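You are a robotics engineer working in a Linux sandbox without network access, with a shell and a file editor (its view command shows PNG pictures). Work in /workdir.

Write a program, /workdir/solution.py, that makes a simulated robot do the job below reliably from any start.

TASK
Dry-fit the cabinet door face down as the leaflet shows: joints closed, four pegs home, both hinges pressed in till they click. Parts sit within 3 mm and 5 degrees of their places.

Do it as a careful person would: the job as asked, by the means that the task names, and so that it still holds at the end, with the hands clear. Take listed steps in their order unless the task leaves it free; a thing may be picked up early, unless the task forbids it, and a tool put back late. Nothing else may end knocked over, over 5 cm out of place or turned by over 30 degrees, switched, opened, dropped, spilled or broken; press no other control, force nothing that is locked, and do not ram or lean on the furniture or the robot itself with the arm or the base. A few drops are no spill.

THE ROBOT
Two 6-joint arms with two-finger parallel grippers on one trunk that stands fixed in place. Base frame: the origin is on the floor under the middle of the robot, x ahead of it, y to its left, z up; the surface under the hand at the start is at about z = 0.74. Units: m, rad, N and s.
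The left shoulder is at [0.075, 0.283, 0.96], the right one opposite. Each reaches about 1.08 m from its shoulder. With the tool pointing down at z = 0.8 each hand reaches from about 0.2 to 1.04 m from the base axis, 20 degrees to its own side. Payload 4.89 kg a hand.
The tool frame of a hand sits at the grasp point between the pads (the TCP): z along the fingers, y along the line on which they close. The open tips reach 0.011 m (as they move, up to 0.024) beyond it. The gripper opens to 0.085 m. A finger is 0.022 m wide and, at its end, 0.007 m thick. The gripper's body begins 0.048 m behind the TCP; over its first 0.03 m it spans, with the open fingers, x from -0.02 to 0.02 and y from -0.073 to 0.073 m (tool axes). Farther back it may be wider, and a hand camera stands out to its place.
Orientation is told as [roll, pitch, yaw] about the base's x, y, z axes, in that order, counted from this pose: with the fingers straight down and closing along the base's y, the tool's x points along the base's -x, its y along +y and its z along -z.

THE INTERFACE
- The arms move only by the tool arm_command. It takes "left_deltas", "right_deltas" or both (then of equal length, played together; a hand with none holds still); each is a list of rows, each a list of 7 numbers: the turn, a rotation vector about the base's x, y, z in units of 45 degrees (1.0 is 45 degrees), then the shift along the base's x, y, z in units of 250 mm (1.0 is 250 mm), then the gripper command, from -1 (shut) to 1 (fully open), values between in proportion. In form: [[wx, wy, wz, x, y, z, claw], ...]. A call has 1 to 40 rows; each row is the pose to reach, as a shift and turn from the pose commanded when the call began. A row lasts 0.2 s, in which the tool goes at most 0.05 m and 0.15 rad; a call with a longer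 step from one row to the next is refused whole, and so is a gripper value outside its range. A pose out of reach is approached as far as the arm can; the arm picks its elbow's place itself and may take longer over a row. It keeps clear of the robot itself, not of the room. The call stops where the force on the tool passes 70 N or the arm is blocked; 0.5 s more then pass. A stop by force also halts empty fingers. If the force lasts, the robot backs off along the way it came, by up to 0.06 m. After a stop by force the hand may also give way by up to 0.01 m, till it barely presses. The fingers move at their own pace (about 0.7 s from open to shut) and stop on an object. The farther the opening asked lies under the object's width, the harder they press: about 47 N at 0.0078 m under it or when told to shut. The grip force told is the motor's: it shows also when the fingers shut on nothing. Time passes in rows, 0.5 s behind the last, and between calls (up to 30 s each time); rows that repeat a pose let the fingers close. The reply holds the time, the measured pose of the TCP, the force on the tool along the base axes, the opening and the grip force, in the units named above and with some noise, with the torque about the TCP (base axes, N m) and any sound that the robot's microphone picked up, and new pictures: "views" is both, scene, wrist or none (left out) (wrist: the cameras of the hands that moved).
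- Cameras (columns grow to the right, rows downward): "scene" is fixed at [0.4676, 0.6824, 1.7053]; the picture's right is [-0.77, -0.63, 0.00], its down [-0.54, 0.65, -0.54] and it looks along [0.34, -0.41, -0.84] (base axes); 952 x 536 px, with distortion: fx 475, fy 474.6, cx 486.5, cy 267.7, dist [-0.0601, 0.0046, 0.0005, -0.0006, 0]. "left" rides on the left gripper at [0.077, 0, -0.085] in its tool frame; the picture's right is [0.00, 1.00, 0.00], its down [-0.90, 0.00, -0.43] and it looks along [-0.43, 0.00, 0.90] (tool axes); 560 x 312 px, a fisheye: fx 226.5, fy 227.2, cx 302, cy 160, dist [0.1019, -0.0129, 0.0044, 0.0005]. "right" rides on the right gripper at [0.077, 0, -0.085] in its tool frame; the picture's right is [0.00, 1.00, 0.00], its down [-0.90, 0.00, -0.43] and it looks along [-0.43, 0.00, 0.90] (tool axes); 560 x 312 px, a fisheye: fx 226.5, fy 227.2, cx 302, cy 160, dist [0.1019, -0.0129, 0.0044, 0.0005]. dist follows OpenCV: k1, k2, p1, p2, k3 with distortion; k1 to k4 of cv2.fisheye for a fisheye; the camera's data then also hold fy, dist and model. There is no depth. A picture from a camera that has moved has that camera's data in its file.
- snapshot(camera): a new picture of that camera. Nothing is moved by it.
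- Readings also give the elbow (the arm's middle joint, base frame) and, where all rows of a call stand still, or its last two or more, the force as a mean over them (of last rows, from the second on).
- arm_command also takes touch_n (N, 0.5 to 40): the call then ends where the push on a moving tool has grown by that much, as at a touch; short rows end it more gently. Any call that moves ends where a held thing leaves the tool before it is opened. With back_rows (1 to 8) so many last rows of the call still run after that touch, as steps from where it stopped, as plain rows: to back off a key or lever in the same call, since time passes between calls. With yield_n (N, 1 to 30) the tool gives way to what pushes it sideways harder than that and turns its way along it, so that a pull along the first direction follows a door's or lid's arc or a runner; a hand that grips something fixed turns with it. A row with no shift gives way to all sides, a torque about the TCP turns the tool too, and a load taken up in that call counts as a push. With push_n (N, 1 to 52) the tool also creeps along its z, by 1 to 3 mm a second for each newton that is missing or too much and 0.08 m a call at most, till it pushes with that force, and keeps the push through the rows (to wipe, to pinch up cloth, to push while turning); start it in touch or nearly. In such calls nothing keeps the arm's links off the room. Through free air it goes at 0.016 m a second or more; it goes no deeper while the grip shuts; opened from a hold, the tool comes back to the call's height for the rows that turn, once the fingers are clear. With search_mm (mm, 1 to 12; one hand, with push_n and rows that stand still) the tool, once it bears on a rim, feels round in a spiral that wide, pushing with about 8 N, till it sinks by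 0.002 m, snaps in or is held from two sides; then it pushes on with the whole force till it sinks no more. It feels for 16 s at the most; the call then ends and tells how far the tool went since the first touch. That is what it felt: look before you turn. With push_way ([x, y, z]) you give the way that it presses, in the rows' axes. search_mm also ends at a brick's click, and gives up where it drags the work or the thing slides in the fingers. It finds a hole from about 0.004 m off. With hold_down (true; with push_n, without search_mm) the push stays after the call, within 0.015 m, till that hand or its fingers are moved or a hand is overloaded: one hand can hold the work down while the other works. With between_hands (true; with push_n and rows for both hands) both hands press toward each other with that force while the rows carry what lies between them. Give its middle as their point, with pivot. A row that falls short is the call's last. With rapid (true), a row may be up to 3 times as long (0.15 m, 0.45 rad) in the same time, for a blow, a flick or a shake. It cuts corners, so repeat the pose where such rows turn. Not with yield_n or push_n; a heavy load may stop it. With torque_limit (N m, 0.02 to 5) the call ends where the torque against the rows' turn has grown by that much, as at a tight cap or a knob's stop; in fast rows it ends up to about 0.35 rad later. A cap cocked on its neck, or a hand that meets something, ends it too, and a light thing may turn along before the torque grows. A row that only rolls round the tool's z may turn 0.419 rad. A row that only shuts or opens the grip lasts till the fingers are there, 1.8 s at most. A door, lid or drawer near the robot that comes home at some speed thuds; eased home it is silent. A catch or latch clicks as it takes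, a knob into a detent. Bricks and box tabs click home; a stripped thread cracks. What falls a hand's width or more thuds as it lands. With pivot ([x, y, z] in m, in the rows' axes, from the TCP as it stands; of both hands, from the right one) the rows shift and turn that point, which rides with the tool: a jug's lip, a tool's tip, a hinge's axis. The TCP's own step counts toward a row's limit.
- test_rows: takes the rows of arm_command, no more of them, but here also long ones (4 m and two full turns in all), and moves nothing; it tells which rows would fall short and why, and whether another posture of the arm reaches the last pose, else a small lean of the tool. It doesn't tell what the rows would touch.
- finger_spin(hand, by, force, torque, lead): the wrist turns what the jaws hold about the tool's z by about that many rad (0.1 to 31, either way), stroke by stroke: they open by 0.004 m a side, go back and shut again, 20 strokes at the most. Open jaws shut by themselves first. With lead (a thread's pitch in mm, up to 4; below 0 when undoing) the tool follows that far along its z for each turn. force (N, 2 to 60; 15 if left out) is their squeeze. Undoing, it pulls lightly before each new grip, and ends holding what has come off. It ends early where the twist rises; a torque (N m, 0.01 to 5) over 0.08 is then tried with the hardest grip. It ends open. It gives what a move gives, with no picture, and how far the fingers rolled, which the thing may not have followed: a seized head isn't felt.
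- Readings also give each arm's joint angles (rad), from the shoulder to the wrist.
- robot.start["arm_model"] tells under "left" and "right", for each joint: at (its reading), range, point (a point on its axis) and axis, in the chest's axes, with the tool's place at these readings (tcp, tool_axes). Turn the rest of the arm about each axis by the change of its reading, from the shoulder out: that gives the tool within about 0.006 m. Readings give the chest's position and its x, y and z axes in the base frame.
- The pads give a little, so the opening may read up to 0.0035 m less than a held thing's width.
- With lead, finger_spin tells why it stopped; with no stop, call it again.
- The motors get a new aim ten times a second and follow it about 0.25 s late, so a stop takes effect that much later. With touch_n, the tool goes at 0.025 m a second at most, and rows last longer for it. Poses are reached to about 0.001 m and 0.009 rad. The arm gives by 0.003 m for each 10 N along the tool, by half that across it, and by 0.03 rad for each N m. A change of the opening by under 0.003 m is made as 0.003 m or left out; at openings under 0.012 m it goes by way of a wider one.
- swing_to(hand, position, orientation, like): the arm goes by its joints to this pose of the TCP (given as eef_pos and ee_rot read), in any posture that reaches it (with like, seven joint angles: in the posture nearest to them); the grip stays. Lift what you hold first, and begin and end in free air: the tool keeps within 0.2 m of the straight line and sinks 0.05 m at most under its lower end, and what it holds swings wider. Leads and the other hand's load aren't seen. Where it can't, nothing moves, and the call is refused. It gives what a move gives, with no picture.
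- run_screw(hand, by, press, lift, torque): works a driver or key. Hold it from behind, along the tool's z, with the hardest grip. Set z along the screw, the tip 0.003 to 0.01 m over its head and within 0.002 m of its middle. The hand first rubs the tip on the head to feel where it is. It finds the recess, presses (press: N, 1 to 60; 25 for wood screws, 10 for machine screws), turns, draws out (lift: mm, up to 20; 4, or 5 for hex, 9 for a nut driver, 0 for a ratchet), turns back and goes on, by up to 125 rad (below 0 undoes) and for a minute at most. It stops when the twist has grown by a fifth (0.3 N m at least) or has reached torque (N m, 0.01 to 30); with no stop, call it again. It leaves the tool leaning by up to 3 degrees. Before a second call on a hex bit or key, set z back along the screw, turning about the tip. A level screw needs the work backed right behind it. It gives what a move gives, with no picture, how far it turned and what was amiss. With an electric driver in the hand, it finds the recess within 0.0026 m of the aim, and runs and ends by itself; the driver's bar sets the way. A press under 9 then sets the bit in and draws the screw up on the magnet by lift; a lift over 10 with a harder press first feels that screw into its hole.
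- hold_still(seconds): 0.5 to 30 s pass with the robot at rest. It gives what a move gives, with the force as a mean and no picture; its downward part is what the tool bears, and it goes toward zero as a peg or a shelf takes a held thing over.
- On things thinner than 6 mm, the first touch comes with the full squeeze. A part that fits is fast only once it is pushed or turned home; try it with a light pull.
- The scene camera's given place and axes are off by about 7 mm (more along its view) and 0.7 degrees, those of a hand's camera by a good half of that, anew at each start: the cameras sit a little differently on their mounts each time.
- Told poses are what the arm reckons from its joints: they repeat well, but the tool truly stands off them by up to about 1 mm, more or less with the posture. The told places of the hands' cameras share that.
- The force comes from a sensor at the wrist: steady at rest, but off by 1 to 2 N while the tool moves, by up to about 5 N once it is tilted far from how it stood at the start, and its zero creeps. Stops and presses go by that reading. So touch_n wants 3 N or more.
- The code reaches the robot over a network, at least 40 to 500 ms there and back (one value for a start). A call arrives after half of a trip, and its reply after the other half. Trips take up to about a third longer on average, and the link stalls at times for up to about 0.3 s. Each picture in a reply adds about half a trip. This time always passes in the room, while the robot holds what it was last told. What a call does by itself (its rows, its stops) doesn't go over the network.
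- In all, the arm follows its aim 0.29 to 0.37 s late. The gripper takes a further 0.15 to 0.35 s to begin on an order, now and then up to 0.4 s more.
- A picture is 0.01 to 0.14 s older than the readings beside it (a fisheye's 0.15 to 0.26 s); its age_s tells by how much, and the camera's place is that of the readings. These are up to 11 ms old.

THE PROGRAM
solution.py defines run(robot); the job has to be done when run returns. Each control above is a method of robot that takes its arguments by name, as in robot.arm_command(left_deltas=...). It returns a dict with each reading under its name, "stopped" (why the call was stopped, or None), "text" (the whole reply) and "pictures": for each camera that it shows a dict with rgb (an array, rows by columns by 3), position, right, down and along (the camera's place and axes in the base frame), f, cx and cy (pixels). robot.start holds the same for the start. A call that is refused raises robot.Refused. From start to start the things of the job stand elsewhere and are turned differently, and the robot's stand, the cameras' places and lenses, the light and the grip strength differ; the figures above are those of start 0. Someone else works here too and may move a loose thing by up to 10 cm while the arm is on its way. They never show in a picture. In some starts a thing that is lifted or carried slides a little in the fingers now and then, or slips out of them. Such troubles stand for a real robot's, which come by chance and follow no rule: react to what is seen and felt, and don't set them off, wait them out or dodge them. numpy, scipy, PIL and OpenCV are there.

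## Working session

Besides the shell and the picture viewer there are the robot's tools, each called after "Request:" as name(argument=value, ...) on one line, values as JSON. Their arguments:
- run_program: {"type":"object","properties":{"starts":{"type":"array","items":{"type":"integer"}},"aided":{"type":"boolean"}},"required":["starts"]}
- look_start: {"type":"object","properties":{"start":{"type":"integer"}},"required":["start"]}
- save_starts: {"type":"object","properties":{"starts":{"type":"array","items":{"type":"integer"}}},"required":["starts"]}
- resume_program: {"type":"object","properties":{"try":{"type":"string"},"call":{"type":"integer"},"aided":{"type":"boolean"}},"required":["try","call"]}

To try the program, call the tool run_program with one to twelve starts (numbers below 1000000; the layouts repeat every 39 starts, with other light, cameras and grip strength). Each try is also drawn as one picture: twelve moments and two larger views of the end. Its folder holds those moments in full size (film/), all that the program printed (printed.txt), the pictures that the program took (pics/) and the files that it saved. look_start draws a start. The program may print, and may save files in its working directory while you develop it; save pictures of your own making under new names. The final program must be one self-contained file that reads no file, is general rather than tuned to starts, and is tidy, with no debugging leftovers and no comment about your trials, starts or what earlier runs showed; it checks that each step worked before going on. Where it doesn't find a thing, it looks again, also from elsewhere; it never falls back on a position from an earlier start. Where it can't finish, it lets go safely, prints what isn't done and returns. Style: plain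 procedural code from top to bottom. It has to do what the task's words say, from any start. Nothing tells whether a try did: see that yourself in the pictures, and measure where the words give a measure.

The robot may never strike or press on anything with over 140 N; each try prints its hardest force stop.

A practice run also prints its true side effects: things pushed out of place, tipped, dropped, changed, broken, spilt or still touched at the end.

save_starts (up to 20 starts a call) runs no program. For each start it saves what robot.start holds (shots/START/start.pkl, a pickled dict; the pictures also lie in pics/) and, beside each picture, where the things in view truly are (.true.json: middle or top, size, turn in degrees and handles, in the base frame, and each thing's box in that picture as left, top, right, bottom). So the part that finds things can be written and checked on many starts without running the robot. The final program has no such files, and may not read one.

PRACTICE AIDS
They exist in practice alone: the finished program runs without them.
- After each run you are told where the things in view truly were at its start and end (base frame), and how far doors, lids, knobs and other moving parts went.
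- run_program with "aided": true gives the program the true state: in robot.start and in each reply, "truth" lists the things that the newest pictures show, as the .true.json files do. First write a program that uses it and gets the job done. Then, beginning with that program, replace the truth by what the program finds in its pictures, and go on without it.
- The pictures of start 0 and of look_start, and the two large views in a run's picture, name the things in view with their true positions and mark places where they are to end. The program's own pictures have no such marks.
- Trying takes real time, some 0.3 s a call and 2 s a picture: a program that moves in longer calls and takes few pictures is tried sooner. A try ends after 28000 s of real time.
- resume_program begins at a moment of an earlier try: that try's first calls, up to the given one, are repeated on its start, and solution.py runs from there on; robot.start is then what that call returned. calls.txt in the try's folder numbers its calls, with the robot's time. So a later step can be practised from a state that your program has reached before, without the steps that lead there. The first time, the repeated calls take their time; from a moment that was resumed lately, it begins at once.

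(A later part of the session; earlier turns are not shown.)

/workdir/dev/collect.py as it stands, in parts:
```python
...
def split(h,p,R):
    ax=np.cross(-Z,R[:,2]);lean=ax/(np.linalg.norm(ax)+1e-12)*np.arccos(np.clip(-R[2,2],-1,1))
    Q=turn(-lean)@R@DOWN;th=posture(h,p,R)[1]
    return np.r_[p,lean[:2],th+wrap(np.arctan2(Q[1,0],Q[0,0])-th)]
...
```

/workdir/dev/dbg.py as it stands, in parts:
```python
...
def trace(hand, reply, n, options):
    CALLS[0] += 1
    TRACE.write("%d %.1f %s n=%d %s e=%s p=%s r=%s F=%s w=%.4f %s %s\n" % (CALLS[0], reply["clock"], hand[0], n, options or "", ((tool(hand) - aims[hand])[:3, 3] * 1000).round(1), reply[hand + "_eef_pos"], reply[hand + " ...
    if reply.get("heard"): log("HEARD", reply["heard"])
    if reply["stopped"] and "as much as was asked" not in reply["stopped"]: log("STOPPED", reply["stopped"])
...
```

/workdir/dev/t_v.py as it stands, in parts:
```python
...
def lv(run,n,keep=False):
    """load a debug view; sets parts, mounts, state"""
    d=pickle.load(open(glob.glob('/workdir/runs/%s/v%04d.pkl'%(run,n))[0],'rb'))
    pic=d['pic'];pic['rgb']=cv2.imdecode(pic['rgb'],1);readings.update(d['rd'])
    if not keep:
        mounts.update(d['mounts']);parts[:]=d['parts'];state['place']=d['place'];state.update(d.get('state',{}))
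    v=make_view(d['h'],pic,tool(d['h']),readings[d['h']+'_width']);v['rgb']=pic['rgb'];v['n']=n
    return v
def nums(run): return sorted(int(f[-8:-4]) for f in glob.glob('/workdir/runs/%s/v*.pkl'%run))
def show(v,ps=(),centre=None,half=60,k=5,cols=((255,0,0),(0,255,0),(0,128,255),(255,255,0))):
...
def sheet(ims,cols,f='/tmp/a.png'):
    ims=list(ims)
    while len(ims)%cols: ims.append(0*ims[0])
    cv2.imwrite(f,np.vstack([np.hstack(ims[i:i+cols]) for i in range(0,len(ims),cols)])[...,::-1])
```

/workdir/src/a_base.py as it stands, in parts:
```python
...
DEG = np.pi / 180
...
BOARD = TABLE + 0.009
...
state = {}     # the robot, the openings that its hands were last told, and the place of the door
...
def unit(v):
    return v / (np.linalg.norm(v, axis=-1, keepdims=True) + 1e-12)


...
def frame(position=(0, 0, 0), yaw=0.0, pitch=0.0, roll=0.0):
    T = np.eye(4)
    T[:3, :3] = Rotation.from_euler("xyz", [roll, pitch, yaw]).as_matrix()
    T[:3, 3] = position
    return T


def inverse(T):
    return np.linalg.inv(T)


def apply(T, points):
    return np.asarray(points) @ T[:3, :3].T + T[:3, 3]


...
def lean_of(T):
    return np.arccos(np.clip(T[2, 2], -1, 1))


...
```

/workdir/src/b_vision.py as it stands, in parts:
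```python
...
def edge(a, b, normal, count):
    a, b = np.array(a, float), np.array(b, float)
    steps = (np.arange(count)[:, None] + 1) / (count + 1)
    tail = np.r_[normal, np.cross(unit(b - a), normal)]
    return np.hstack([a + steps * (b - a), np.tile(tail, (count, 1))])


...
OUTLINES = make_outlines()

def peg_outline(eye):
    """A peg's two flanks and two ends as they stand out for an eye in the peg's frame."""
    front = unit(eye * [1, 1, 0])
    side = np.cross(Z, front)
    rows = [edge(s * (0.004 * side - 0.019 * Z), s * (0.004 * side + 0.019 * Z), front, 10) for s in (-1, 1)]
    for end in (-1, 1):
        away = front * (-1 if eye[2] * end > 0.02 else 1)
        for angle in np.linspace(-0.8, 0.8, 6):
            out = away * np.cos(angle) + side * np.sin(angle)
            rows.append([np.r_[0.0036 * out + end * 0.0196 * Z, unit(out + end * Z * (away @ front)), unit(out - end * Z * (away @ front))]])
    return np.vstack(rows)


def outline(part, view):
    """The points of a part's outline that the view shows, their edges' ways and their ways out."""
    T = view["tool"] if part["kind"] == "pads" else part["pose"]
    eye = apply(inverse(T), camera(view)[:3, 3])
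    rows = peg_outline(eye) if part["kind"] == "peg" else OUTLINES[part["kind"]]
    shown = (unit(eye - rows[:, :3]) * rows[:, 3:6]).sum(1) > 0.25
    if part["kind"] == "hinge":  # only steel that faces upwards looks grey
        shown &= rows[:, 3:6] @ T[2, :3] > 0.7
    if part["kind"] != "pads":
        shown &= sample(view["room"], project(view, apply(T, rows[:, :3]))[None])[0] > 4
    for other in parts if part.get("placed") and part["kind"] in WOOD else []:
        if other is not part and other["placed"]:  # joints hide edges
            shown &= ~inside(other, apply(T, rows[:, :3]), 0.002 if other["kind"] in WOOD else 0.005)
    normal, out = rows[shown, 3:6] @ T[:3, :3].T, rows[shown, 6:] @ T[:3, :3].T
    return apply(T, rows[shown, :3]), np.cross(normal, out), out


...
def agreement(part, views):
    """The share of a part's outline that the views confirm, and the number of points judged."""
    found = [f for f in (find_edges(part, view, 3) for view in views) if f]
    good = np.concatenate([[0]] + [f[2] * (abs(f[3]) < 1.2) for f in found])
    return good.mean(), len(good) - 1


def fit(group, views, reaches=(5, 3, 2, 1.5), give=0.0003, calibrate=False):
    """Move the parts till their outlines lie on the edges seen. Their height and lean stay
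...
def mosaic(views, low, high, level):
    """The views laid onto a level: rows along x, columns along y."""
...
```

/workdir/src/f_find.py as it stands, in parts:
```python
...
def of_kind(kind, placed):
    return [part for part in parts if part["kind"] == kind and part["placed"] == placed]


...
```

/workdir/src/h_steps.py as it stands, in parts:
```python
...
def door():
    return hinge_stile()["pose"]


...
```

View /tmp/a.png

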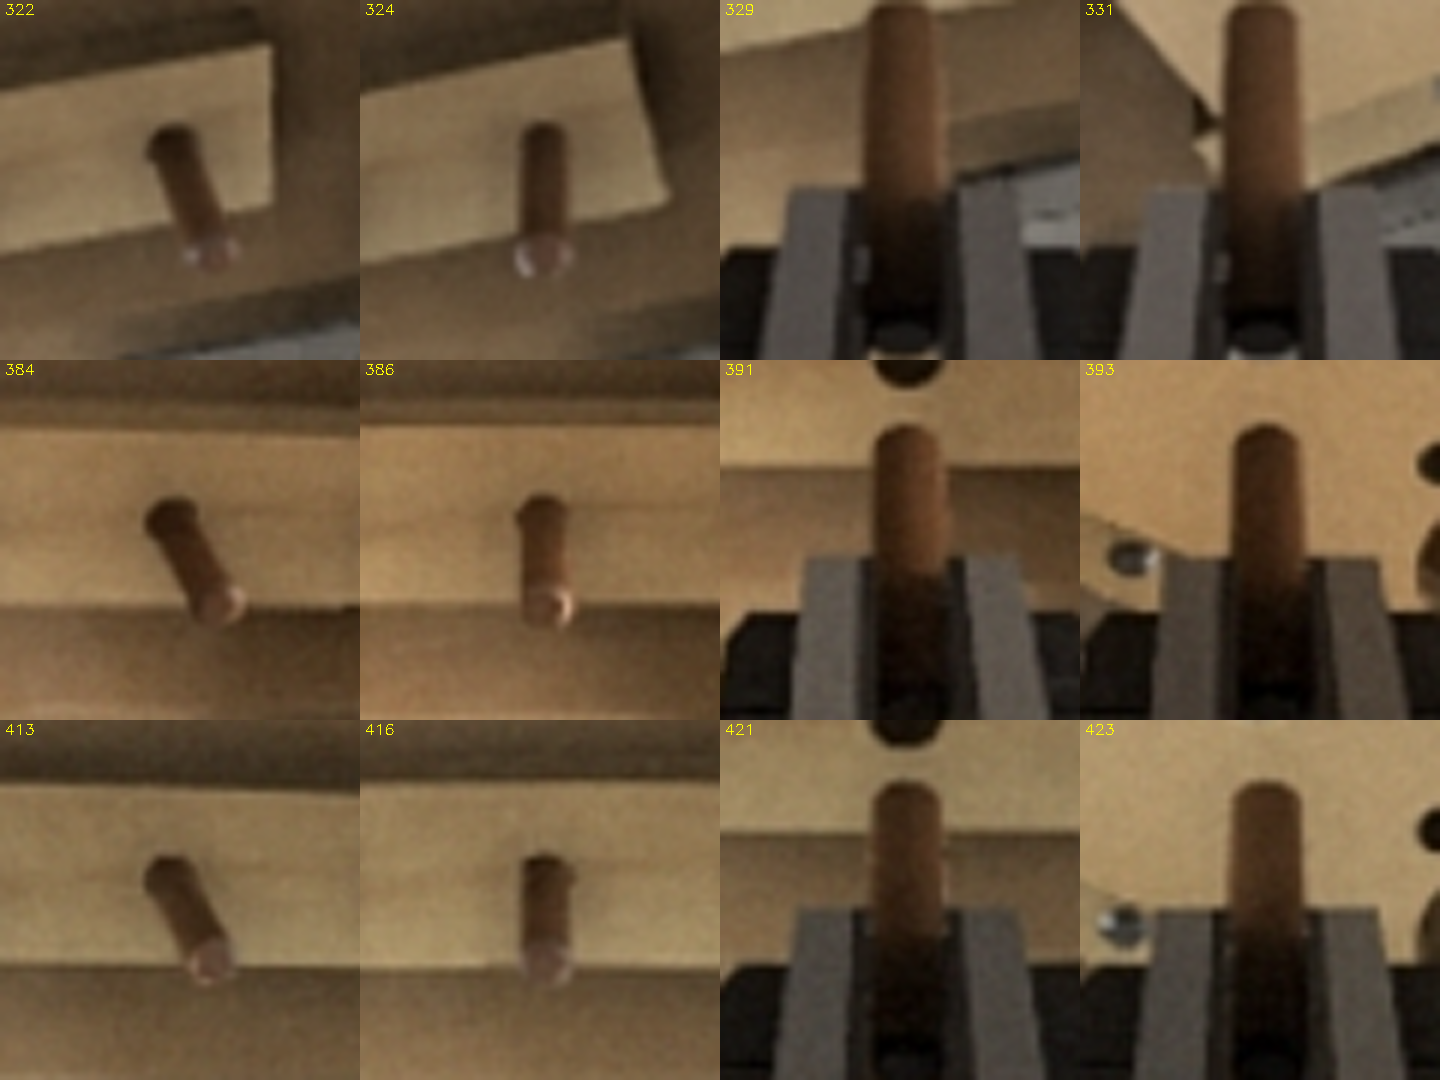

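```bash
cd /workdir; grep -h -B3 "STOPPED" runs/011_start4[237]/trace.txt | cut -c1-230 | sed 's/  */ /g' | grep -v "^--" | grep -E "n=|take"; cat runs/011_start42/printed.txt | tail -12 | cut -c1-300;  cat > /tmp/t.py <<'E'
exec(open('/workdir/dev/t_v.py').read())
import re
ims=[]
for run in ('011_start46','011_start49','011_start50'):
    t=open('runs/%s/trace.txt'%run).read();ns=nums(run)
    m=list(re.finditer(r'## \[(\d+) \d+s\] entered hinge',t))[0]
    n=int(m[1]);i=max(j for j,k in enumerate(ns) if k<n)
    for k in ns[i-3:i+1]:
        v=lv(run,k);h=state['held']
        if h: h=dict(h,pose=v['tool']@inverse(h['grasp']));ims.append(show(v,[h],apply(h['pose'],[0,0,-.01]),60,3))
        else:
            h=min(of_kind('hinge',False),key=lambda p:np.linalg.norm(p['pose'][:3,3]-v['tool'][:3,3]));ims.append(show(v,[h],apply(h['pose'],[0,0,-.01]),60,3))
sheet(ims,4)
E
python3 /tmp/t.py
```

```text
57 133.2 r n=3 e=[ 0.1 -0.1 0.2] p=[0.7154, -0.0529, 0.8043] r=[-0.003, 0.002, 0.344] F=[1.1, 0.7, -1.2] w=0.0499 
58 138.0 r n=19 e=[-0.4 0.7 -0.4] p=[0.7504, -0.0026, 0.8037] r=[0.003, 0.0, 2.765] F=[0.5, 0.3, -1.2] w=0.0499 
59 139.7 r n=6 e=[0. 0. 0.] p=[0.7567, 0.0047, 0.7996] r=[0.004, 0.002, -3.14] F=[0.7, 0.4, 0.6] w=0.0393 stopped in row 6 (right hand): the held thing left the tool; the commanded pose is now the measured one 
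171 356.5 l n=2 e=[0. 0.5 0. ] p=[0.7434, -0.1629, 0.7741] r=[0.002, 0.005, 0.101] F=[-0.2, -0.9, -0.1] w=0.0499 
172 357.9 l n=3 e=[-0.2 0.3 0.2] p=[0.7432, -0.1631, 0.8043] r=[0.002, 0.007, 0.101] F=[-0.8, 0.1, -0.7] w=0.0499 
173 360.9 l n=14 e=[0. 0. 0.] p=[0.7562, 0.2523, 0.8224] r=[-0.007, 0.009, -0.004] F=[-0.5, -0.1, -0.4] w=0.0252 stopped in row 12 (left hand): the held thing left the tool; the commanded pose is now the measured one 
495 995.2 l n=2 e=[ 0.1 -0. -0.1] p=[0.8957, -0.068, 0.8007] r=[0.003, -0.349, -0.518] F=[-0.1, -0.3, 0.2] w=0.0081 
496 996.5 l n=3 e=[ 0.1 0.1 -0.4] p=[0.8957, -0.0679, 0.8304] r=[0.003, -0.349, -0.518] F=[-1.2, 0.1, -1.1] w=0.0081 
498 998.6 l n=15 e=[0. 0. 0.] p=[0.824, -0.0238, 0.8435] r=[-0.003, -0.345, -0.489] F=[0.2, -0.3, -0.9] w=0.0000 stopped in row 5 (left hand): the held thing left the tool; the commanded pose is now the measured one 
278 549.5 l n=3 e=[0.6 0.1 1.1] p=[0.7359, -0.0704, 0.8052] r=[0.005, 0.0, 3.14] F=[0.5, -0.7, -0.6] w=0.0500 
279 554.4 l n=20 e=[ 0.5 -0.2 0.8] p=[0.7517, 0.2524, 0.8249] r=[0.002, 0.0, -0.758] F=[0.7, -0.2, -1.1] w=0.0500 
280 556.8 l n=9 e=[0. 0. 0.] p=[0.7565, 0.3547, 0.8009] r=[0.005, 0.0, 0.002] F=[1.6, -0.2, 0.6] w=0.0374 stopped in row 9 (left hand): the held thing left the tool; the commanded pose is now the measured one 
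612 1185.9 l n=13 {'touch_n': 5} e=[0. 0. 0.] p=[0.886, 0.1051, 0.8174] r=[0.003, -0.18, -0.26] F=[3.0, -0.9, 1.3] w=0.0078 stopped in row 12 (left hand): the force on the tool changed by as much as was asked; the commanded pose n
613 1189.2 l n=2 {'push_n': 12, 'search_mm': 4, 'push_way': [0, 0, -1]} e=[0. 0. 0.] p=[0.8854, 0.1053, 0.8023] r=[0.0, -0.173, -0.26] F=[1.3, -1.6, 0.8] w=0.0078 stopped in row 2 (left hand): it sank and bears again, or is held f
124 261.4 l n=2 e=[-0.2 0.4 -0.2] p=[0.7347, -0.1697, 0.7739] r=[-0.002, 0.0, 3.142] F=[-0.4, 0.5, 0.7] w=0.0499 
125 262.8 l n=3 e=[-0.4 0.4 -0.1] p=[0.7345, -0.1697, 0.804] r=[0.0, 0.0, 3.14] F=[0.3, -0.2, -1.2] w=0.0499 
126 265.8 l n=20 e=[0. 0. 0.] p=[0.7423, -0.025, 0.8242] r=[0.005, -0.002, -2.067] F=[0.2, -0.3, 0.2] w=0.0000 stopped in row 10 (left hand): the held thing left the tool; the commanded pose is now the measured one 
511 1020.9 r n=2 e=[-0.2 0.3 -0.2] p=[0.8977, -0.1503, 0.7998] r=[0.002, -0.173, 0.0] F=[0.0, 1.0, 0.4] w=0.0081 
512 1022.3 r n=3 e=[ 0. -0.1 0.1] p=[0.8979, -0.1507, 0.8301] r=[0.002, -0.173, 0.0] F=[-0.5, 0.6, -1.1] w=0.0081 
514 1025.0 r n=13 e=[0. 0. 0.] p=[0.7811, 0.0952, 0.8423] r=[-0.002, -0.157, 0.482] F=[0.6, 0.6, 0.0] w=0.0000 stopped in row 8 (right hand): the held thing left the tool; the commanded pose is now the measured one 
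Setback: the right hand was stopped on its way
Setback: the left hand was stopped on its way
Setback: a finger met something beside the rail
Setback: the left hand was stopped on its way
Setback: a peg is not where it was
Setback: a peg is not where it was
Setback: a peg is not where it was
Not done: peg, hinge, door
```

View /tmp/a.png

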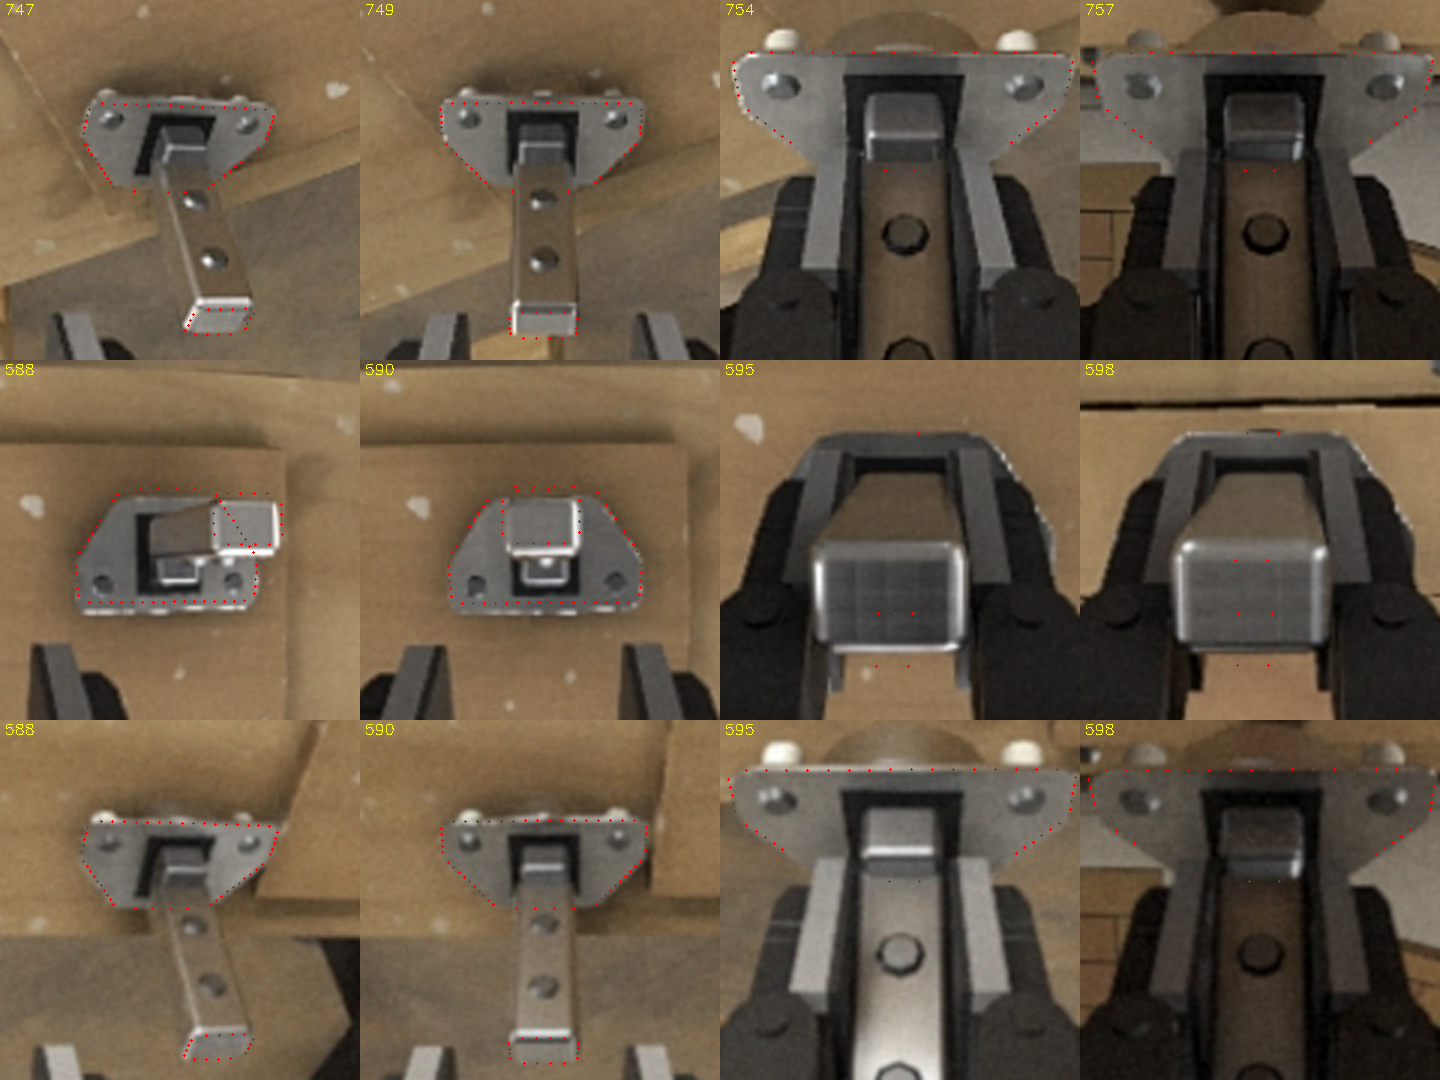

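```bash
cd /workdir; cat > /tmp/t.py <<'E'
exec(open('/workdir/dev/t_v.py').read())
ims=[]
for run,a in (('011_start42',499),('011_start47',515)):
    ns=[n for n in nums(run) if n>a][:12]
    vs=[lv(run,n) for n in ns]
    CELL=0.001
    m=mosaic(vs,(0.5,-0.65),(1.15,0.8),BOARD+0.004)
    ims.append(np.clip(m*1.3,0,255).astype(np.uint8)[::-1,::-1].copy());print(ns)
sheet(ims,1)
E
python3 /tmp/t.py
```

```text
[502, 504, 506, 508, 510, 512, 515, 517, 519, 521, 523, 525]
[519, 521, 523, 525, 527, 529, 532, 534, 536, 538, 540, 542]
```

View /tmp/a.png

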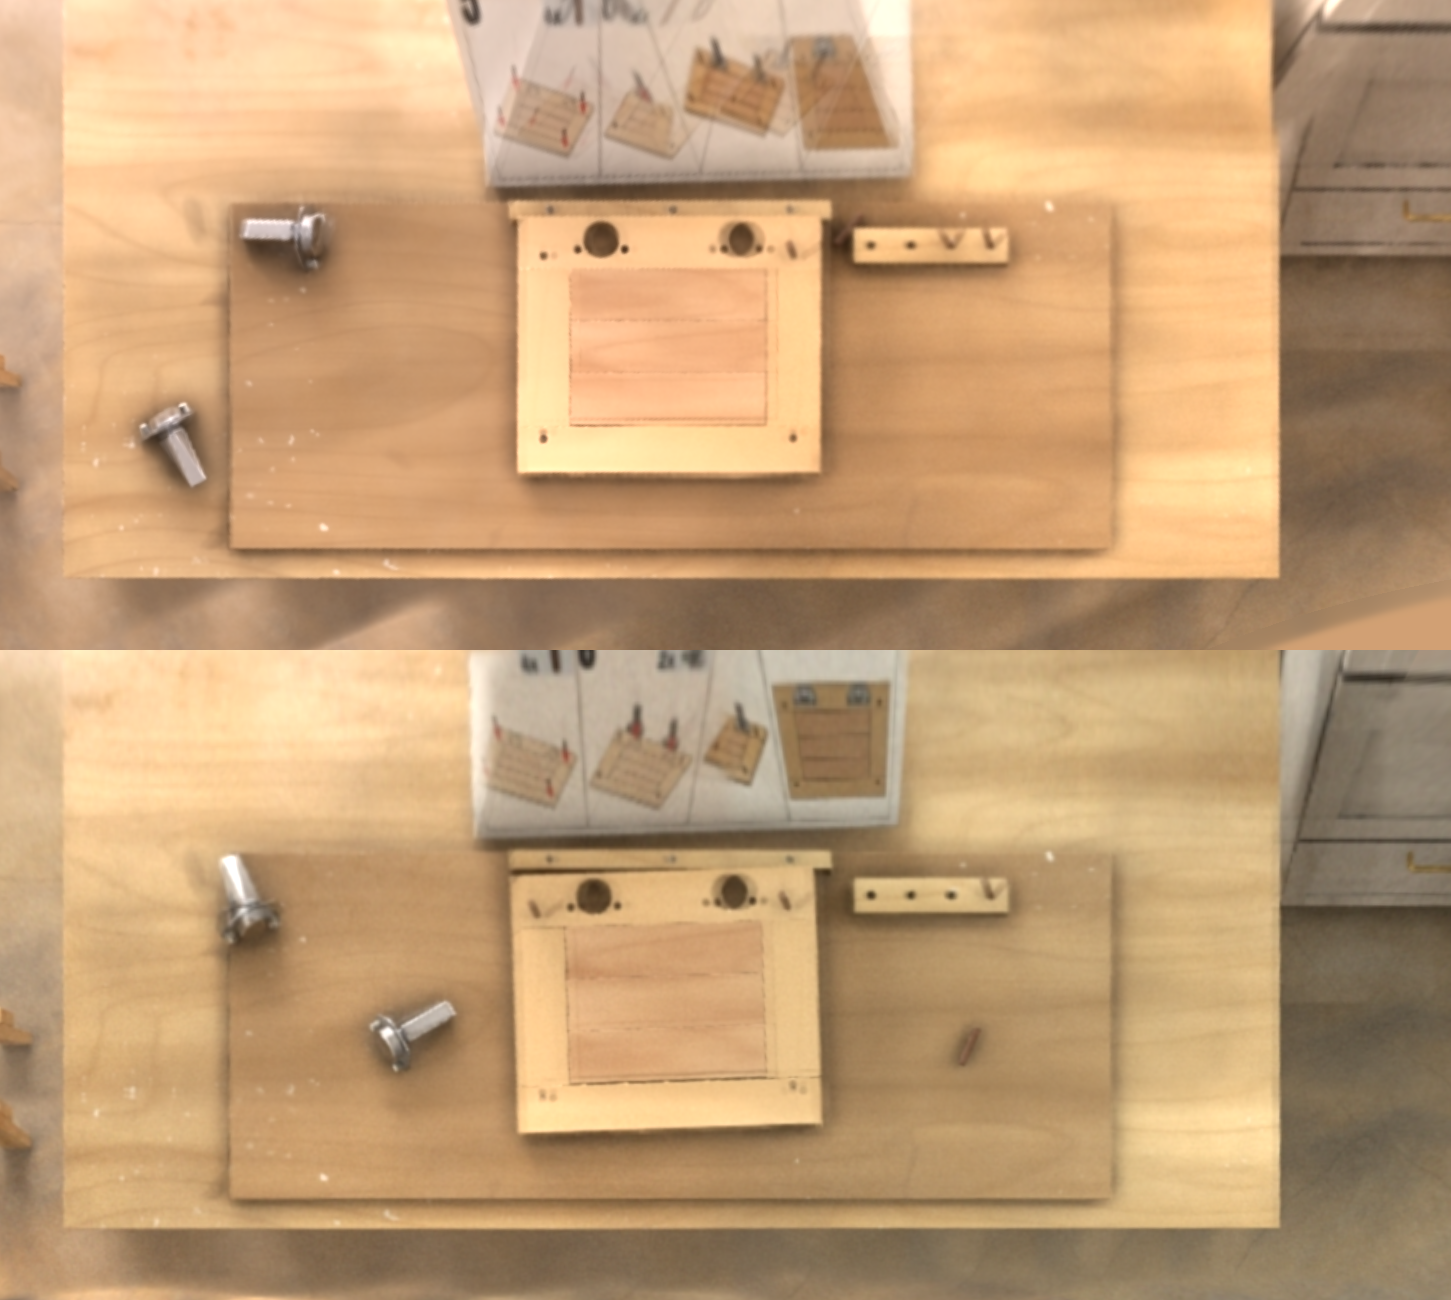

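```bash
cd /workdir; python3 - <<'E'
s=open('src/b_vision.py').read()
a=s.index('def peg_outline'); b=s.index('def outline(')
s=s[:a]+'''def peg_outline(eye, low, high):
    """The flanks and ends of a peg's length between two heights, for an eye in the peg's frame."""
    front = unit(eye * [1, 1, 0])
    side = np.cross(Z, front)
    ends = np.array([low + 0.0008, high - 0.0008])[:, None] * Z
    rows = [edge(*(ends + s * 0.004 * side)[::s], front, 8) for s in (-1, 1)]
    for end, z in ((-1, low), (1, high)):
        away = front * (-1 if (eye[2] - z) * end > 0 else 1)
        for angle in np.linspace(-0.8, 0.8, 6):
            out = away * np.cos(angle) + side * np.sin(angle)
            point = 0.0044 * out + z * Z if abs(z) < 0.02 else 0.0036 * out + end * 0.0196 * Z
            normal = unit(eye - point)
            rim = unit(np.cross(np.cross(Z, out), normal))
            rows.append([np.r_[point, normal, rim * np.sign(rim @ (out + end * Z * abs(normal @ front)))]])
    return np.vstack(rows)


'''+s[b:]
s=s.replace('''rows = peg_outline(eye) if part["kind"] == "peg" else OUTLINES[part["kind"]]''','''rows = peg_outline(eye, part.get("sunk", 0) - 0.02, 0.02) if part["kind"] == "peg" else OUTLINES[part["kind"]]''')
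open('src/b_vision.py','w').write(s)
E
cat > dev/t_peg.py <<'E'
exec(open('/workdir/dev/t_v.py').read())
import re
cases=[]
for run in sorted(glob.glob('/workdir/runs/011*')):
    run=os.path.basename(run);ns=nums(run)
    for m in re.finditer(r'## \[(\d+) \d+s\] confirm peg ([\d.]+) .*?\[(.*?)\]',open('/workdir/runs/%s/trace.txt'%run).read()):
        n=int(m[1]);p=np.array(m[3].split(),float)
        if p[0]>0.85: cases.append((run,[k for k in ns if k<=n][-2:],p))
for sunk in (0.008,0.010,0.012,0.014,0.016):
    res=[]
    for run,two,p in cases:
        vs=[lv(run,k) for k in two]
        part=dict(kind='peg',placed=False,pose=frame(p),sunk=sunk)
        fit([part],vs,give=1e-5)
        q=apply(inverse(state['place']),part['pose'][:3,3]);res.append([q[0]*1000,((q[1]+0.02)%0.04-0.02)*1000,agreement(part,vs)[0]])
    res=np.array(res);print(sunk,len(res),res.mean(0),res.std(0),res[:,2].min())
E
python3 dev/t_peg.py; cat shots/3/pics/000_left.true.json 2>/dev/null | head -c 600; ls shots/3
```

```text
0.008 37 [ 1.3707 -0.2359  0.7012] [1.2925 1.0731 0.0697] 0.5210313726412622
0.01 37 [ 1.2555 -0.0518  0.7721] [0.8897 0.7741 0.0561] 0.6558721194926062
0.012 37 [0.4703 0.0409 0.8454] [0.7664 0.4903 0.0693] 0.6847083934566431
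0.014 37 [-0.4055  0.0511  0.8756] [0.7883 0.5757 0.0755] 0.7010535961180403
0.016 37 [-0.8101  0.0073  0.8008] [0.9049 0.6813 0.1055] 0.5136359384316102
{"time_s": 0.0, "things": [{"name": "plain stile", "centre": [0.846, -0.237, 0.758], "size": [0.3, 0.05, 0.019], "yaw": 180.0, "tilt": 0, "foot_top_z": [0.749, 0.768], "box": [70, 156, 135, 262]}, {"name": "grooved rail", "centre": [0.715, -0.053, 0.758], "size": [0.05, 0.208, 0.019], "yaw": -70.0, "tilt": 0, "foot_top_z": [0.749, 0.768], "box": [115, 109, 187, 216]}, {"name": "grooved rail", "centre": [0.743, -0.163, 0.758], "size": [0.05, 0.208, 0.019], "yaw": -84.0, "tilt": 0, "foot_top_z": [0.749, 0.768], "box": [86, 128, 138, 222]}, {"name": "beadboard plank", "centre": [0.735, 0.345, 0.7pics
start.pkl
```

```bash
cd /workdir; cat >> dev/t_peg.py <<'E'
ims=[]
for run,two,p in cases[::3][:12]:
    vs=[lv(run,k) for k in two]
    part=dict(kind='peg',placed=False,pose=frame(p),sunk=0.013)
    fit([part],vs,give=1e-5);a=agreement(part,vs)[0];q=apply(inverse(state['place']),part['pose'][:3,3])
    b=dict(part);fit([b],vs,give=0.01)
    print(run,vs[0]['hand'],two,(q*1000).round(1),round(a,2),'free',(apply(inverse(state['place']),apply(b['pose'],[0,0,-.02]))*1000).round(1),round(lean_of(b['pose'])/DEG,1),round(agreement(b,vs)[0],2))
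    ims+=[show(v,[part],p,24,5) for v in vs]
sheet(ims,6)
E
sed -i 's/^for sunk in .*/for sunk in ():/' dev/t_peg.py; python3 dev/t_peg.py
```

```text
011_start39 left [322, 324] [  -0.2 -199.7    1. ] 0.83 free [   2.5 -199.6  -22.7] 0.3 0.88
011_start39 right [431, 433] [   0.2 -279.8    1. ] 0.94 free [   1.7 -280.   -20.3] 1.8 0.94
011_start42 right [460, 462] [   0.5 -239.9    1. ] 0.81 free [   1.1 -239.7  -20.3] 0.1 0.81
011_start43 left [562, 564] [   0.5 -199.9    1. ] 0.7 free [   0.1 -199.9  -19.5] 1.6 0.69
011_start43 left [662, 664] [   0.2 -240.     1. ] 0.87 free [   0.8 -240.3  -19.8] 0.4 0.86
011_start44 left [576, 578] [  -0.2 -239.9    1. ] 0.85 free [   1.3 -240.5  -20.9] 0.2 0.84
011_start46 right [660, 662] [  -1.8 -281.     1. ] 0.94 free [   0.3 -279.8  -21.4] 2.5 0.98
011_start47 left [442, 444] [  -0.  -199.7    1. ] 0.9 free [  -0.2 -199.8  -18.7] 0.7 0.89
011_start47 right [750, 752] [  -0.2 -321.1    1. ] 0.98 free [   1.3 -320.4  -21.2] 1.6 0.98
011_start49 right [418, 420] [   1.7 -199.6    1. ] 0.9 free [   3.1 -198.7  -20.2] 3.1 0.91
011_start50 right [347, 349] [  -0.5 -199.6    1. ] 0.88 free [  -1.  -200.4  -18.7] 1.8 0.9
011_start50 left [450, 452] [   0.3 -200.2    1. ] 0.77 free [   0.3 -201.3  -20.1] 1.8 0.82
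```

View /tmp/a.png

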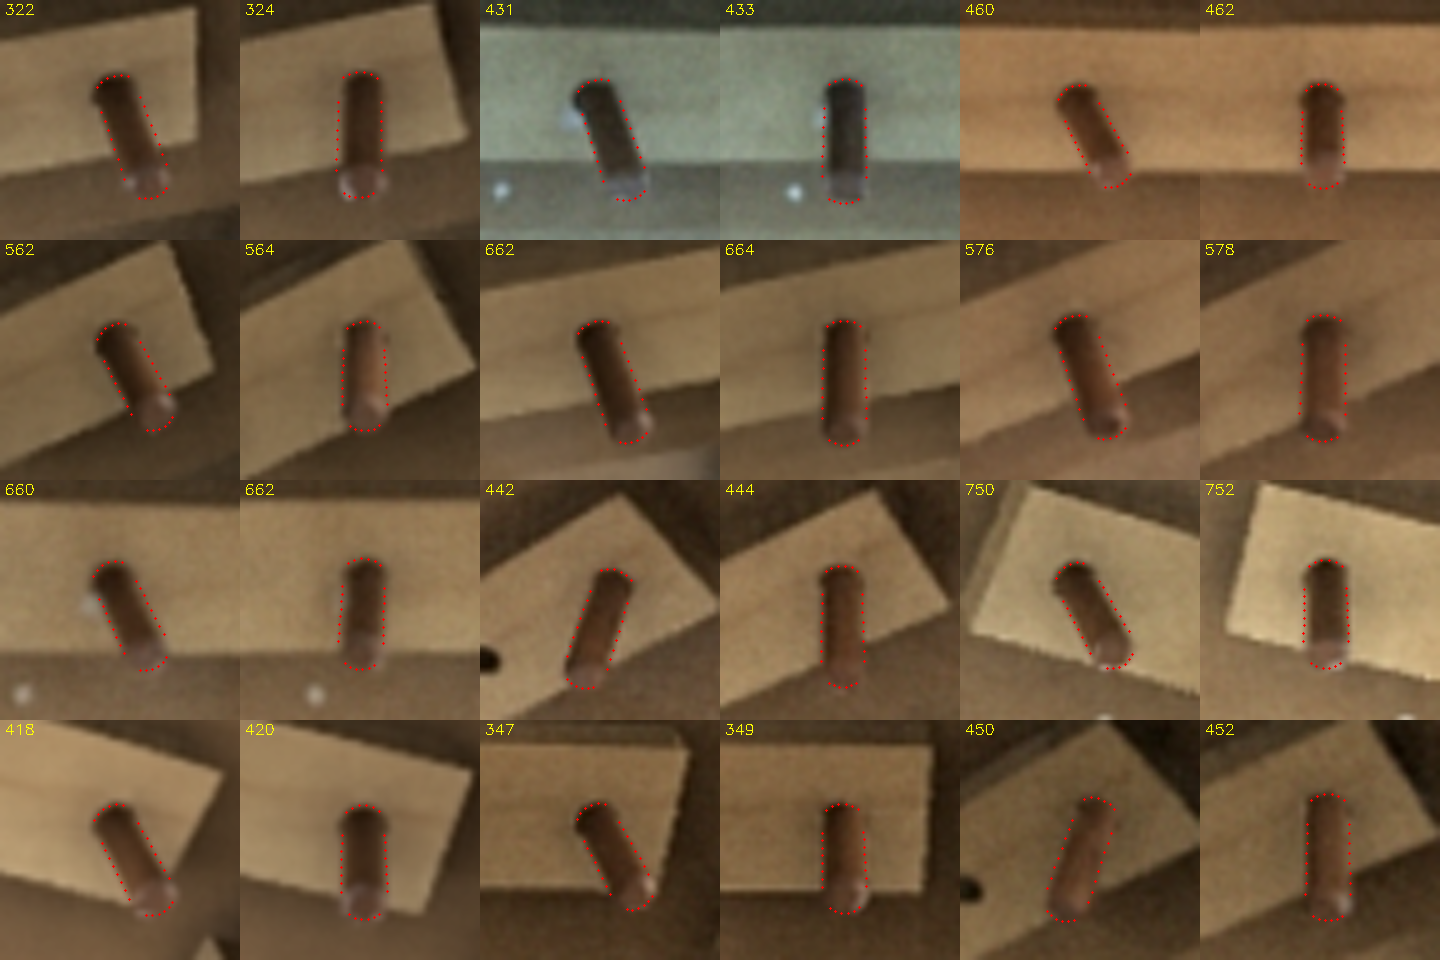

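```bash
cd /workdir; cat > dev/t_hand.py <<'E'
exec(open('/workdir/dev/t_v.py').read())
import re
ims=[]
for run in sorted(glob.glob('/workdir/runs/011*')):
    run=os.path.basename(run);ns=nums(run);t=open('/workdir/runs/%s/trace.txt'%run).read()
    for m in re.finditer(r'## \[(\d+) \d+s\] entered (peg|hinge) (\S+)',t):
        n=int(m[1]);two=[k for k in ns if k<n][-2:]
        s=re.search(r'## \[%d \d+s\] searched (\[.*?\])'%(n+1),t);out=[]
        for k in two:
            v=lv(run,k);h=state['held'];p=dict(h,pose=v['tool']@inverse(h['grasp']),placed=False);T=p['pose']
            fit([p],[v],(5,3,2,1.5),give=1e-5)
            out.append("%s %.2f/%d"%((v['tool'][:3,:3].T@(p['pose']-T)[:3,3]*1000).round(1),*agreement(p,[v])))
        print(run[-2:],n,m[2],'in',m[3],*out,'world',((p['pose']-T)[:2,3]*1000).round(1),'search',s and s[1],'%.0f'%(np.arccos(-v['tool'][2,2])/DEG))
        ims.append(show(v,[p],apply(p['pose'],[0,0,-.012]),30,4))
sheet(ims[:24],6)
E
python3 dev/t_hand.py | sed 's/  */ /g'
```

```text
39 336 peg in -0.1 [ 1.3 -0.4 -0.5] 0.77/12 [ 1.3 -0.4 -0.5] 0.92/12 world [-1.4 0.3] search [ 1.9 0.5 -0.3] 20
39 364 peg in 1.1 [ 1.1 -0.3 -0.4] 0.77/12 [ 1. -0.1 -0.4] 0.92/12 world [-1.1 0.2] search [-1.8 2.5 -1.2] 20
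39 391 peg in 0.1 [ 0.3 -0.4 -0.1] 0.92/12 [ 0.4 -0.4 -0.1] 0.92/12 world [-0. -0.6] search [-1. -0.2 14.9] 20
39 445 peg in 0.0 [ 0.3 -0. -0.1] 0.92/12 [ 0.3 -0.1 -0.1] 0.92/12 world [-0.2 -0.3] search [ 0.3 -0. 15. ] 20
39 570 peg in 0.3 [-0.5 -0.5 0.2] 0.92/12 [-0.5 -0.5 0.2] 0.92/12 world [0.7 0. ] search [ 0.3 0.2 14.9] 19
39 622 peg in 0.0 [-0.4 -0.4 0.1] 0.92/12 [-0.3 -0.5 0.1] 0.92/12 world [ 0.6 -0.1] search [ 0.4 0.4 14.8] 20
42 474 peg in 5.4 [ 0.1 0.7 -0. ] 0.80/9 [ 0. 0.1 -0. ] 0.89/8 world [-0. 0.1] search None 11
43 612 peg in 1.3 [ 0.5 0.4 -0.1] 0.91/10 [ 0.6 0. -0.1] 0.91/10 world [-0.6 0.2] search [ 0. -0. -0.4] 10
44 489 peg in 6.3 [ 0.3 0. -0.1] 0.92/12 [ 0.3 -0.6 -0.1] 0.92/12 world [-0.6 -0.4] search None 20
46 614 peg in -0.1 [ 0.7 0.4 -0.1] 0.73/10 [ 0.7 -0. -0.1] 0.91/10 world [-0.6 -0.4] search [-0.7 -4. 1.1] 10
46 644 peg in 5.7 [-0.9 0.1 0.3] 0.84/10 [-0.9 -0.1 0.3] 0.91/10 world [ 0.9 -0.3] search None 20
46 672 peg in 5.9 [ 0.1 -0.3 -0. ] 0.73/10 [ 0.1 -0.3 -0. ] 0.91/10 world [ 0.2 -0.3] search None 10
46 700 peg in 0.7 [ 0.2 0.2 -0. ] 0.88/7 [ 0.2 -0.1 -0. ] 0.86/6 world [0.2 0.1] search [ 0.2 -0.3 -0.2] 0
46 762 hinge in 0.4 [-0.5 -0.3 0.2] 0.72/39 [-0.2 0.3 0.1] 0.64/39 world [0.2 0.3] search [-0.7 -0.1 2.6] 25
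47 426 peg in 6.0 [ 0. 0.1 -0. ] 0.89/8 [ 0.1 0.1 -0. ] 0.89/8 world [-0.1 -0. ] search None 10
47 492 peg in 1.6 [-0.3 0.3 0.1] 0.69/12 [-0.4 0.2 0.1] 0.85/12 world [0.5 0.1] search [-8.7 5.8 -0.5] 20
47 764 peg in 1.0 [ 0.4 0.2 -0.1] 0.91/10 [ 0.3 0.2 -0.1] 0.90/9 world [-0.4 -0.1] search [-0.2 0.8 -0.7] 10
48 777 peg in 6.1 [ 0.3 -0.4 -0. ] 0.86/9 [ 0.2 -0.4 -0. ] 0.91/10 world [ 0. -0.5] search None 10
49 336 peg in 1.3 [-1.3 -0.6 0.2] 0.80/9 [-1.3 -0.4 0.2] 0.90/9 world [1.3 0.3] search [-0.5 -0.7 -0.2] 10
49 448 peg in 6.6 [0.2 0. 0. ] 0.86/6 [ 0.2 -0. 0. ] 0.86/6 world [-0.2 -0. ] search None 0
49 478 peg in 6.7 [ 0.4 0. -0.1] 0.91/10 [ 0.4 -0. -0.1] 0.91/10 world [-0.2 -0.3] search None 10
49 508 peg in 1.6 [-0.4 0.2 -0. ] 0.86/6 [-0.2 0.1 -0. ] 0.86/6 world [-0.2 -0.1] search [-3.6 0.8 -1. ] 0
49 603 hinge in 6.1 [0.2 0. 0.1] 0.22/9 [0.3 0. 0.1] 0.22/9 world [ 0.3 -0. ] search None 26
49 632 hinge in 5.9 [ 0.3 0.2 -0.2] 0.84/39 [ 0.8 0.3 -0.3] 0.68/39 world [-0.8 0.4] search None 24
50 398 peg in 5.7 [ 0. 0.6 -0. ] 0.91/10 [-0. 0.3 0. ] 0.91/10 world [-0.1 0.2] search None 10
50 500 peg in 0.2 [ 1.2 0.5 -0.4] 0.90/12 [ 1. 0.1 -0.4] 0.85/12 world [-1. 0.3] search [ 2.4 -1.2 -0.8] 21
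50 529 peg in 5.6 [-0.5 -0. 0.1] 0.91/10 [-0.6 -0. 0.1] 0.91/10 world [0.5 0.4] search None 10
50 556 peg in 0.7 [ 0.3 -0.2 0. ] 0.86/6 [ 0.2 -0.1 0. ] 0.86/6 world [0.2 0.1] search [ 0.1 -0.3 -0.1] 0
50 603 hinge in 2.1 [ 0.8 -0.2 -0.4] 0.52/39 [ 0.1 0.2 -0.1] 0.43/39 world [-0.1 0.2] search [-8.8 4.2 1.4] 25
50 665 hinge in 0.1 [ 1.1 -0.2 -0.5] 0.54/40 [ 0.1 0.8 -0.1] 0.44/41 world [-0.2 0.8] search [-3.2 2. 1.5] 25
```

```bash
cd /workdir; grep -h "^##" runs/011_start46/trace.txt | sed -n '/\[53 /,/\[160 /p' | cut -c4-170 | sed 's/  */ /g' | grep -v "line up" | head -50; echo; grep -h "^##" runs/011_start44/trace.txt | sed -n '/\[1[3-9][0-9] /,/\[301 /p' | cut -c4-150 | sed 's/  */ /g' | grep -E "slid|pushed|gap|apart|TROUBLE|confirm" | head -40
```

```text
[53 132s] confirm rail 0.99 rail [ 0.6895 -0.0458 0.768 ] yaw -120.4 lean 0.0 moved [-0.5 -0.1 0. ] -0.02deg
[53 132s] groove 0.16199069721708542
[67 162s] remeasure hinge stile 1.0 251 moved [0.2 0.2 0. ] 0.01deg
[67 162s] confirm rail 0.96 rail [0.7598 0.0067 0.7673] yaw -89.6 lean 5.7 moved [ 1.8 1.1 -0.7] 0.22deg
[67 162s] groove -0.0674972991940345
[67 162s] take rail [0.7598 0.0067 0.7673] yaw 90.4 lean 5.7 left cost 1.4 tool [0.76 0.008 0.776] [ 6. 0. -180.] -> [0.758 0.006 0.777] [-0. -0. 0.] True
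[72 172s] confirm rail 0.99 rail [0.7593 0.0062 0.768 ] yaw 90.3 lean 0.0 moved [-0.5 -0.5 0.7] -0.03deg
[72 172s] groove -0.04534780318790456
[86 200s] remeasure hinge stile 0.99 251 moved [0. 0.1 0. ] 0.00deg
[86 200s] confirm rail 0.94 rail [0.7585 0.0051 0.768 ] yaw -90.0 lean 0.0 moved [ 0.5 -0.5 -0. ] -0.15deg
[86 200s] groove -0.10789077523131017
[86 200s] take rail [0.7585 0.0051 0.768 ] yaw 90.0 lean 0.0 left cost 0.4 tool [0.759 0.005 0.774] [ 0. -0. 180.] -> [0.758 0.006 0.774] [-0. -0. 0.] True
[91 210s] confirm rail 0.98 rail [0.7582 0.0053 0.768 ] yaw 90.0 lean 0.0 moved [-0.3 0.2 -0. ] -0.03deg
[91 210s] groove 0.4298403764910719
[105 237s] remeasure hinge stile 0.99 250 moved [-0.1 -0.1 0. ] -0.02deg
[105 237s] confirm rail 0.96 rail [0.7586 0.0059 0.7667] yaw -90.1 lean 6.2 moved [ 0.7 0.3 -1.4] -0.26deg
[105 237s] groove -0.03381500235123706
[113 253s] slid rail 0 0 in by 0.6 F [-0.7 -0.4 0.2]
[121 264s] slid rail 0 -0.0005 in by 0.8 F [-0.6 -0.2 2.9]
[129 276s] slid rail 0.0007 0 in by 3.1 F [-0.3 0.2 -0.6]
[137 288s] slid rail -0.0007 0 in by 0.7 F [-0.4 0.1 -1.1]
[142 296s] slid rail 0 0.0006 in by 0.7 F [-0.5 0.5 -0.6]
[150 307s] slid rail 0.0015 0 in by 0.4 F [ 0. 0.2 -1.1]
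[158 318s] slid rail -0.0015 0 in by 0.4 F [-1.2 0. -0.8]
[160 321s] TROUBLE the rail does not enter its joint

[136 275s] confirm plank 0.98 plank [0.736 0.3953 0.761 ] yaw -90.0 lean 0.0 moved [-0.1 -0.2 0. ] 0.01deg
[149 300s] confirm plank 0.98 plank [0.66 0.1793 0.7619] yaw 0.2 lean 0.9 moved [-0.2 -0.3 0.9] 0.30deg
[149 300s] rail ends apart 249.2 [array([-190.2, -123.9, 0. ]), array([-190.4, 125.3, -0. ])]
[157 318s] slid plank 0 0 in by 0.8 F [-3.4 0.7 -1.2]
[165 329s] slid plank 0 -0.0005 in by 0.8 F [-3.3 0.1 -0.8]
[173 340s] slid plank 0.0007 0 in by 3.0 F [-2.2 0.7 -0.7]
[179 348s] slid plank -0.0007 0 in by 0.4 F [-0.5 0.4 -1.5]
[187 358s] slid plank 0 0.0006 in by 0.5 F [-1.1 0.3 -1.5]
[195 368s] slid plank 0.0015 0 in by 1.2 F [-2.6 -0.1 -0.9]
[203 378s] slid plank -0.0015 0 in by 0.6 F [-1.2 1.3 -1.6]
[205 382s] TROUBLE the plank does not enter its joint
[237 452s] confirm plank 0.99 plank [0.6608 0.18 0.7621] yaw -179.9 lean 0.5 moved [-0. -0.4 1.1] 0.03deg
[251 480s] confirm plank 0.99 plank [0.6606 0.1804 0.7619] yaw 0.1 lean 0.6 moved [0.4 0.8 0.9] 0.12deg
[251 480s] rail ends apart 249.3 [array([-190.1, -124.1, 0. ]), array([-190.2, 125.2, 0. ])]
[261 502s] slid plank 0 0 in by 9.8 F [-0.5 0.1 -0.2]
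[263 512s] slid on, left 18.1 F [ 0.2 0.9 -0.1]
[269 528s] pushed plank left [ 0.3 -0.2 -0.2] 0.06deg F [-0.7 1.4 0.3]
[274 533s] gap plank [[2.5, -0.8], [0.1, 0.1]] door [ 0.4 -0.4 0. ] 0.01deg
[278 543s] pushed plank left [0.1 0.2 0.3] -0.02deg F [-0.5 0.7 -0.6]
[283 549s] gap plank [[1.9, 2.0], [-0.2, -0.2]] door [ 0.6 -0.5 0. ] -0.01deg
[287 558s] pushed plank left [ 0.1 0.1 -0.2] 0.00deg F [-0.3 0.5 0.9]
[292 564s] gap plank [[2.0, 2.0], [0.4, 0.4]] door [ 0.8 -0.6 0. ] -0.05deg
[296 574s] pushed plank left [-0.2 0.1 0.2] 0.04deg F [-0.2 -0.3 -0.3]
```

```bash
cd /workdir; grep calibrated runs/011_start44/trace.txt | cut -c1-200; cat > /tmp/t.py <<'E'
exec(open('/workdir/dev/t_v.py').read())
run='011_start44';ims=[]
ns=nums(run)
for a in (149,292):
    two=[k for k in ns if k<=a][-2:];vs=[lv(run,k) for k in two]
    p=min(of_kind('plank',a>200),key=lambda p:np.linalg.norm(p['pose'][:3,3]-[.66,.18,.76]))
    if a>200: p['pose']=door()@p['place']
    for v in vs:
        c=p['pose'][:3,3]+[0,0.09*np.sign(v['tool'][1,3]-p['pose'][1,3]),0]
        ims.append(show(v,[p],c,55,4));print(v['hand'])
sheet(ims,2)
E
python3 /tmp/t.py
```

```text
## [37 63s] calibrated right [0.8993 0.18   0.768 ] ((0.9089232672729509), 1528) [0.0013 0.0001 0.0068]
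## [48 86s] calibrated left [0.8999 0.18   0.768 ] ((0.9254395096760356), 1715) [0.0019 0.0038 0.0068]
left
left
left
left
```

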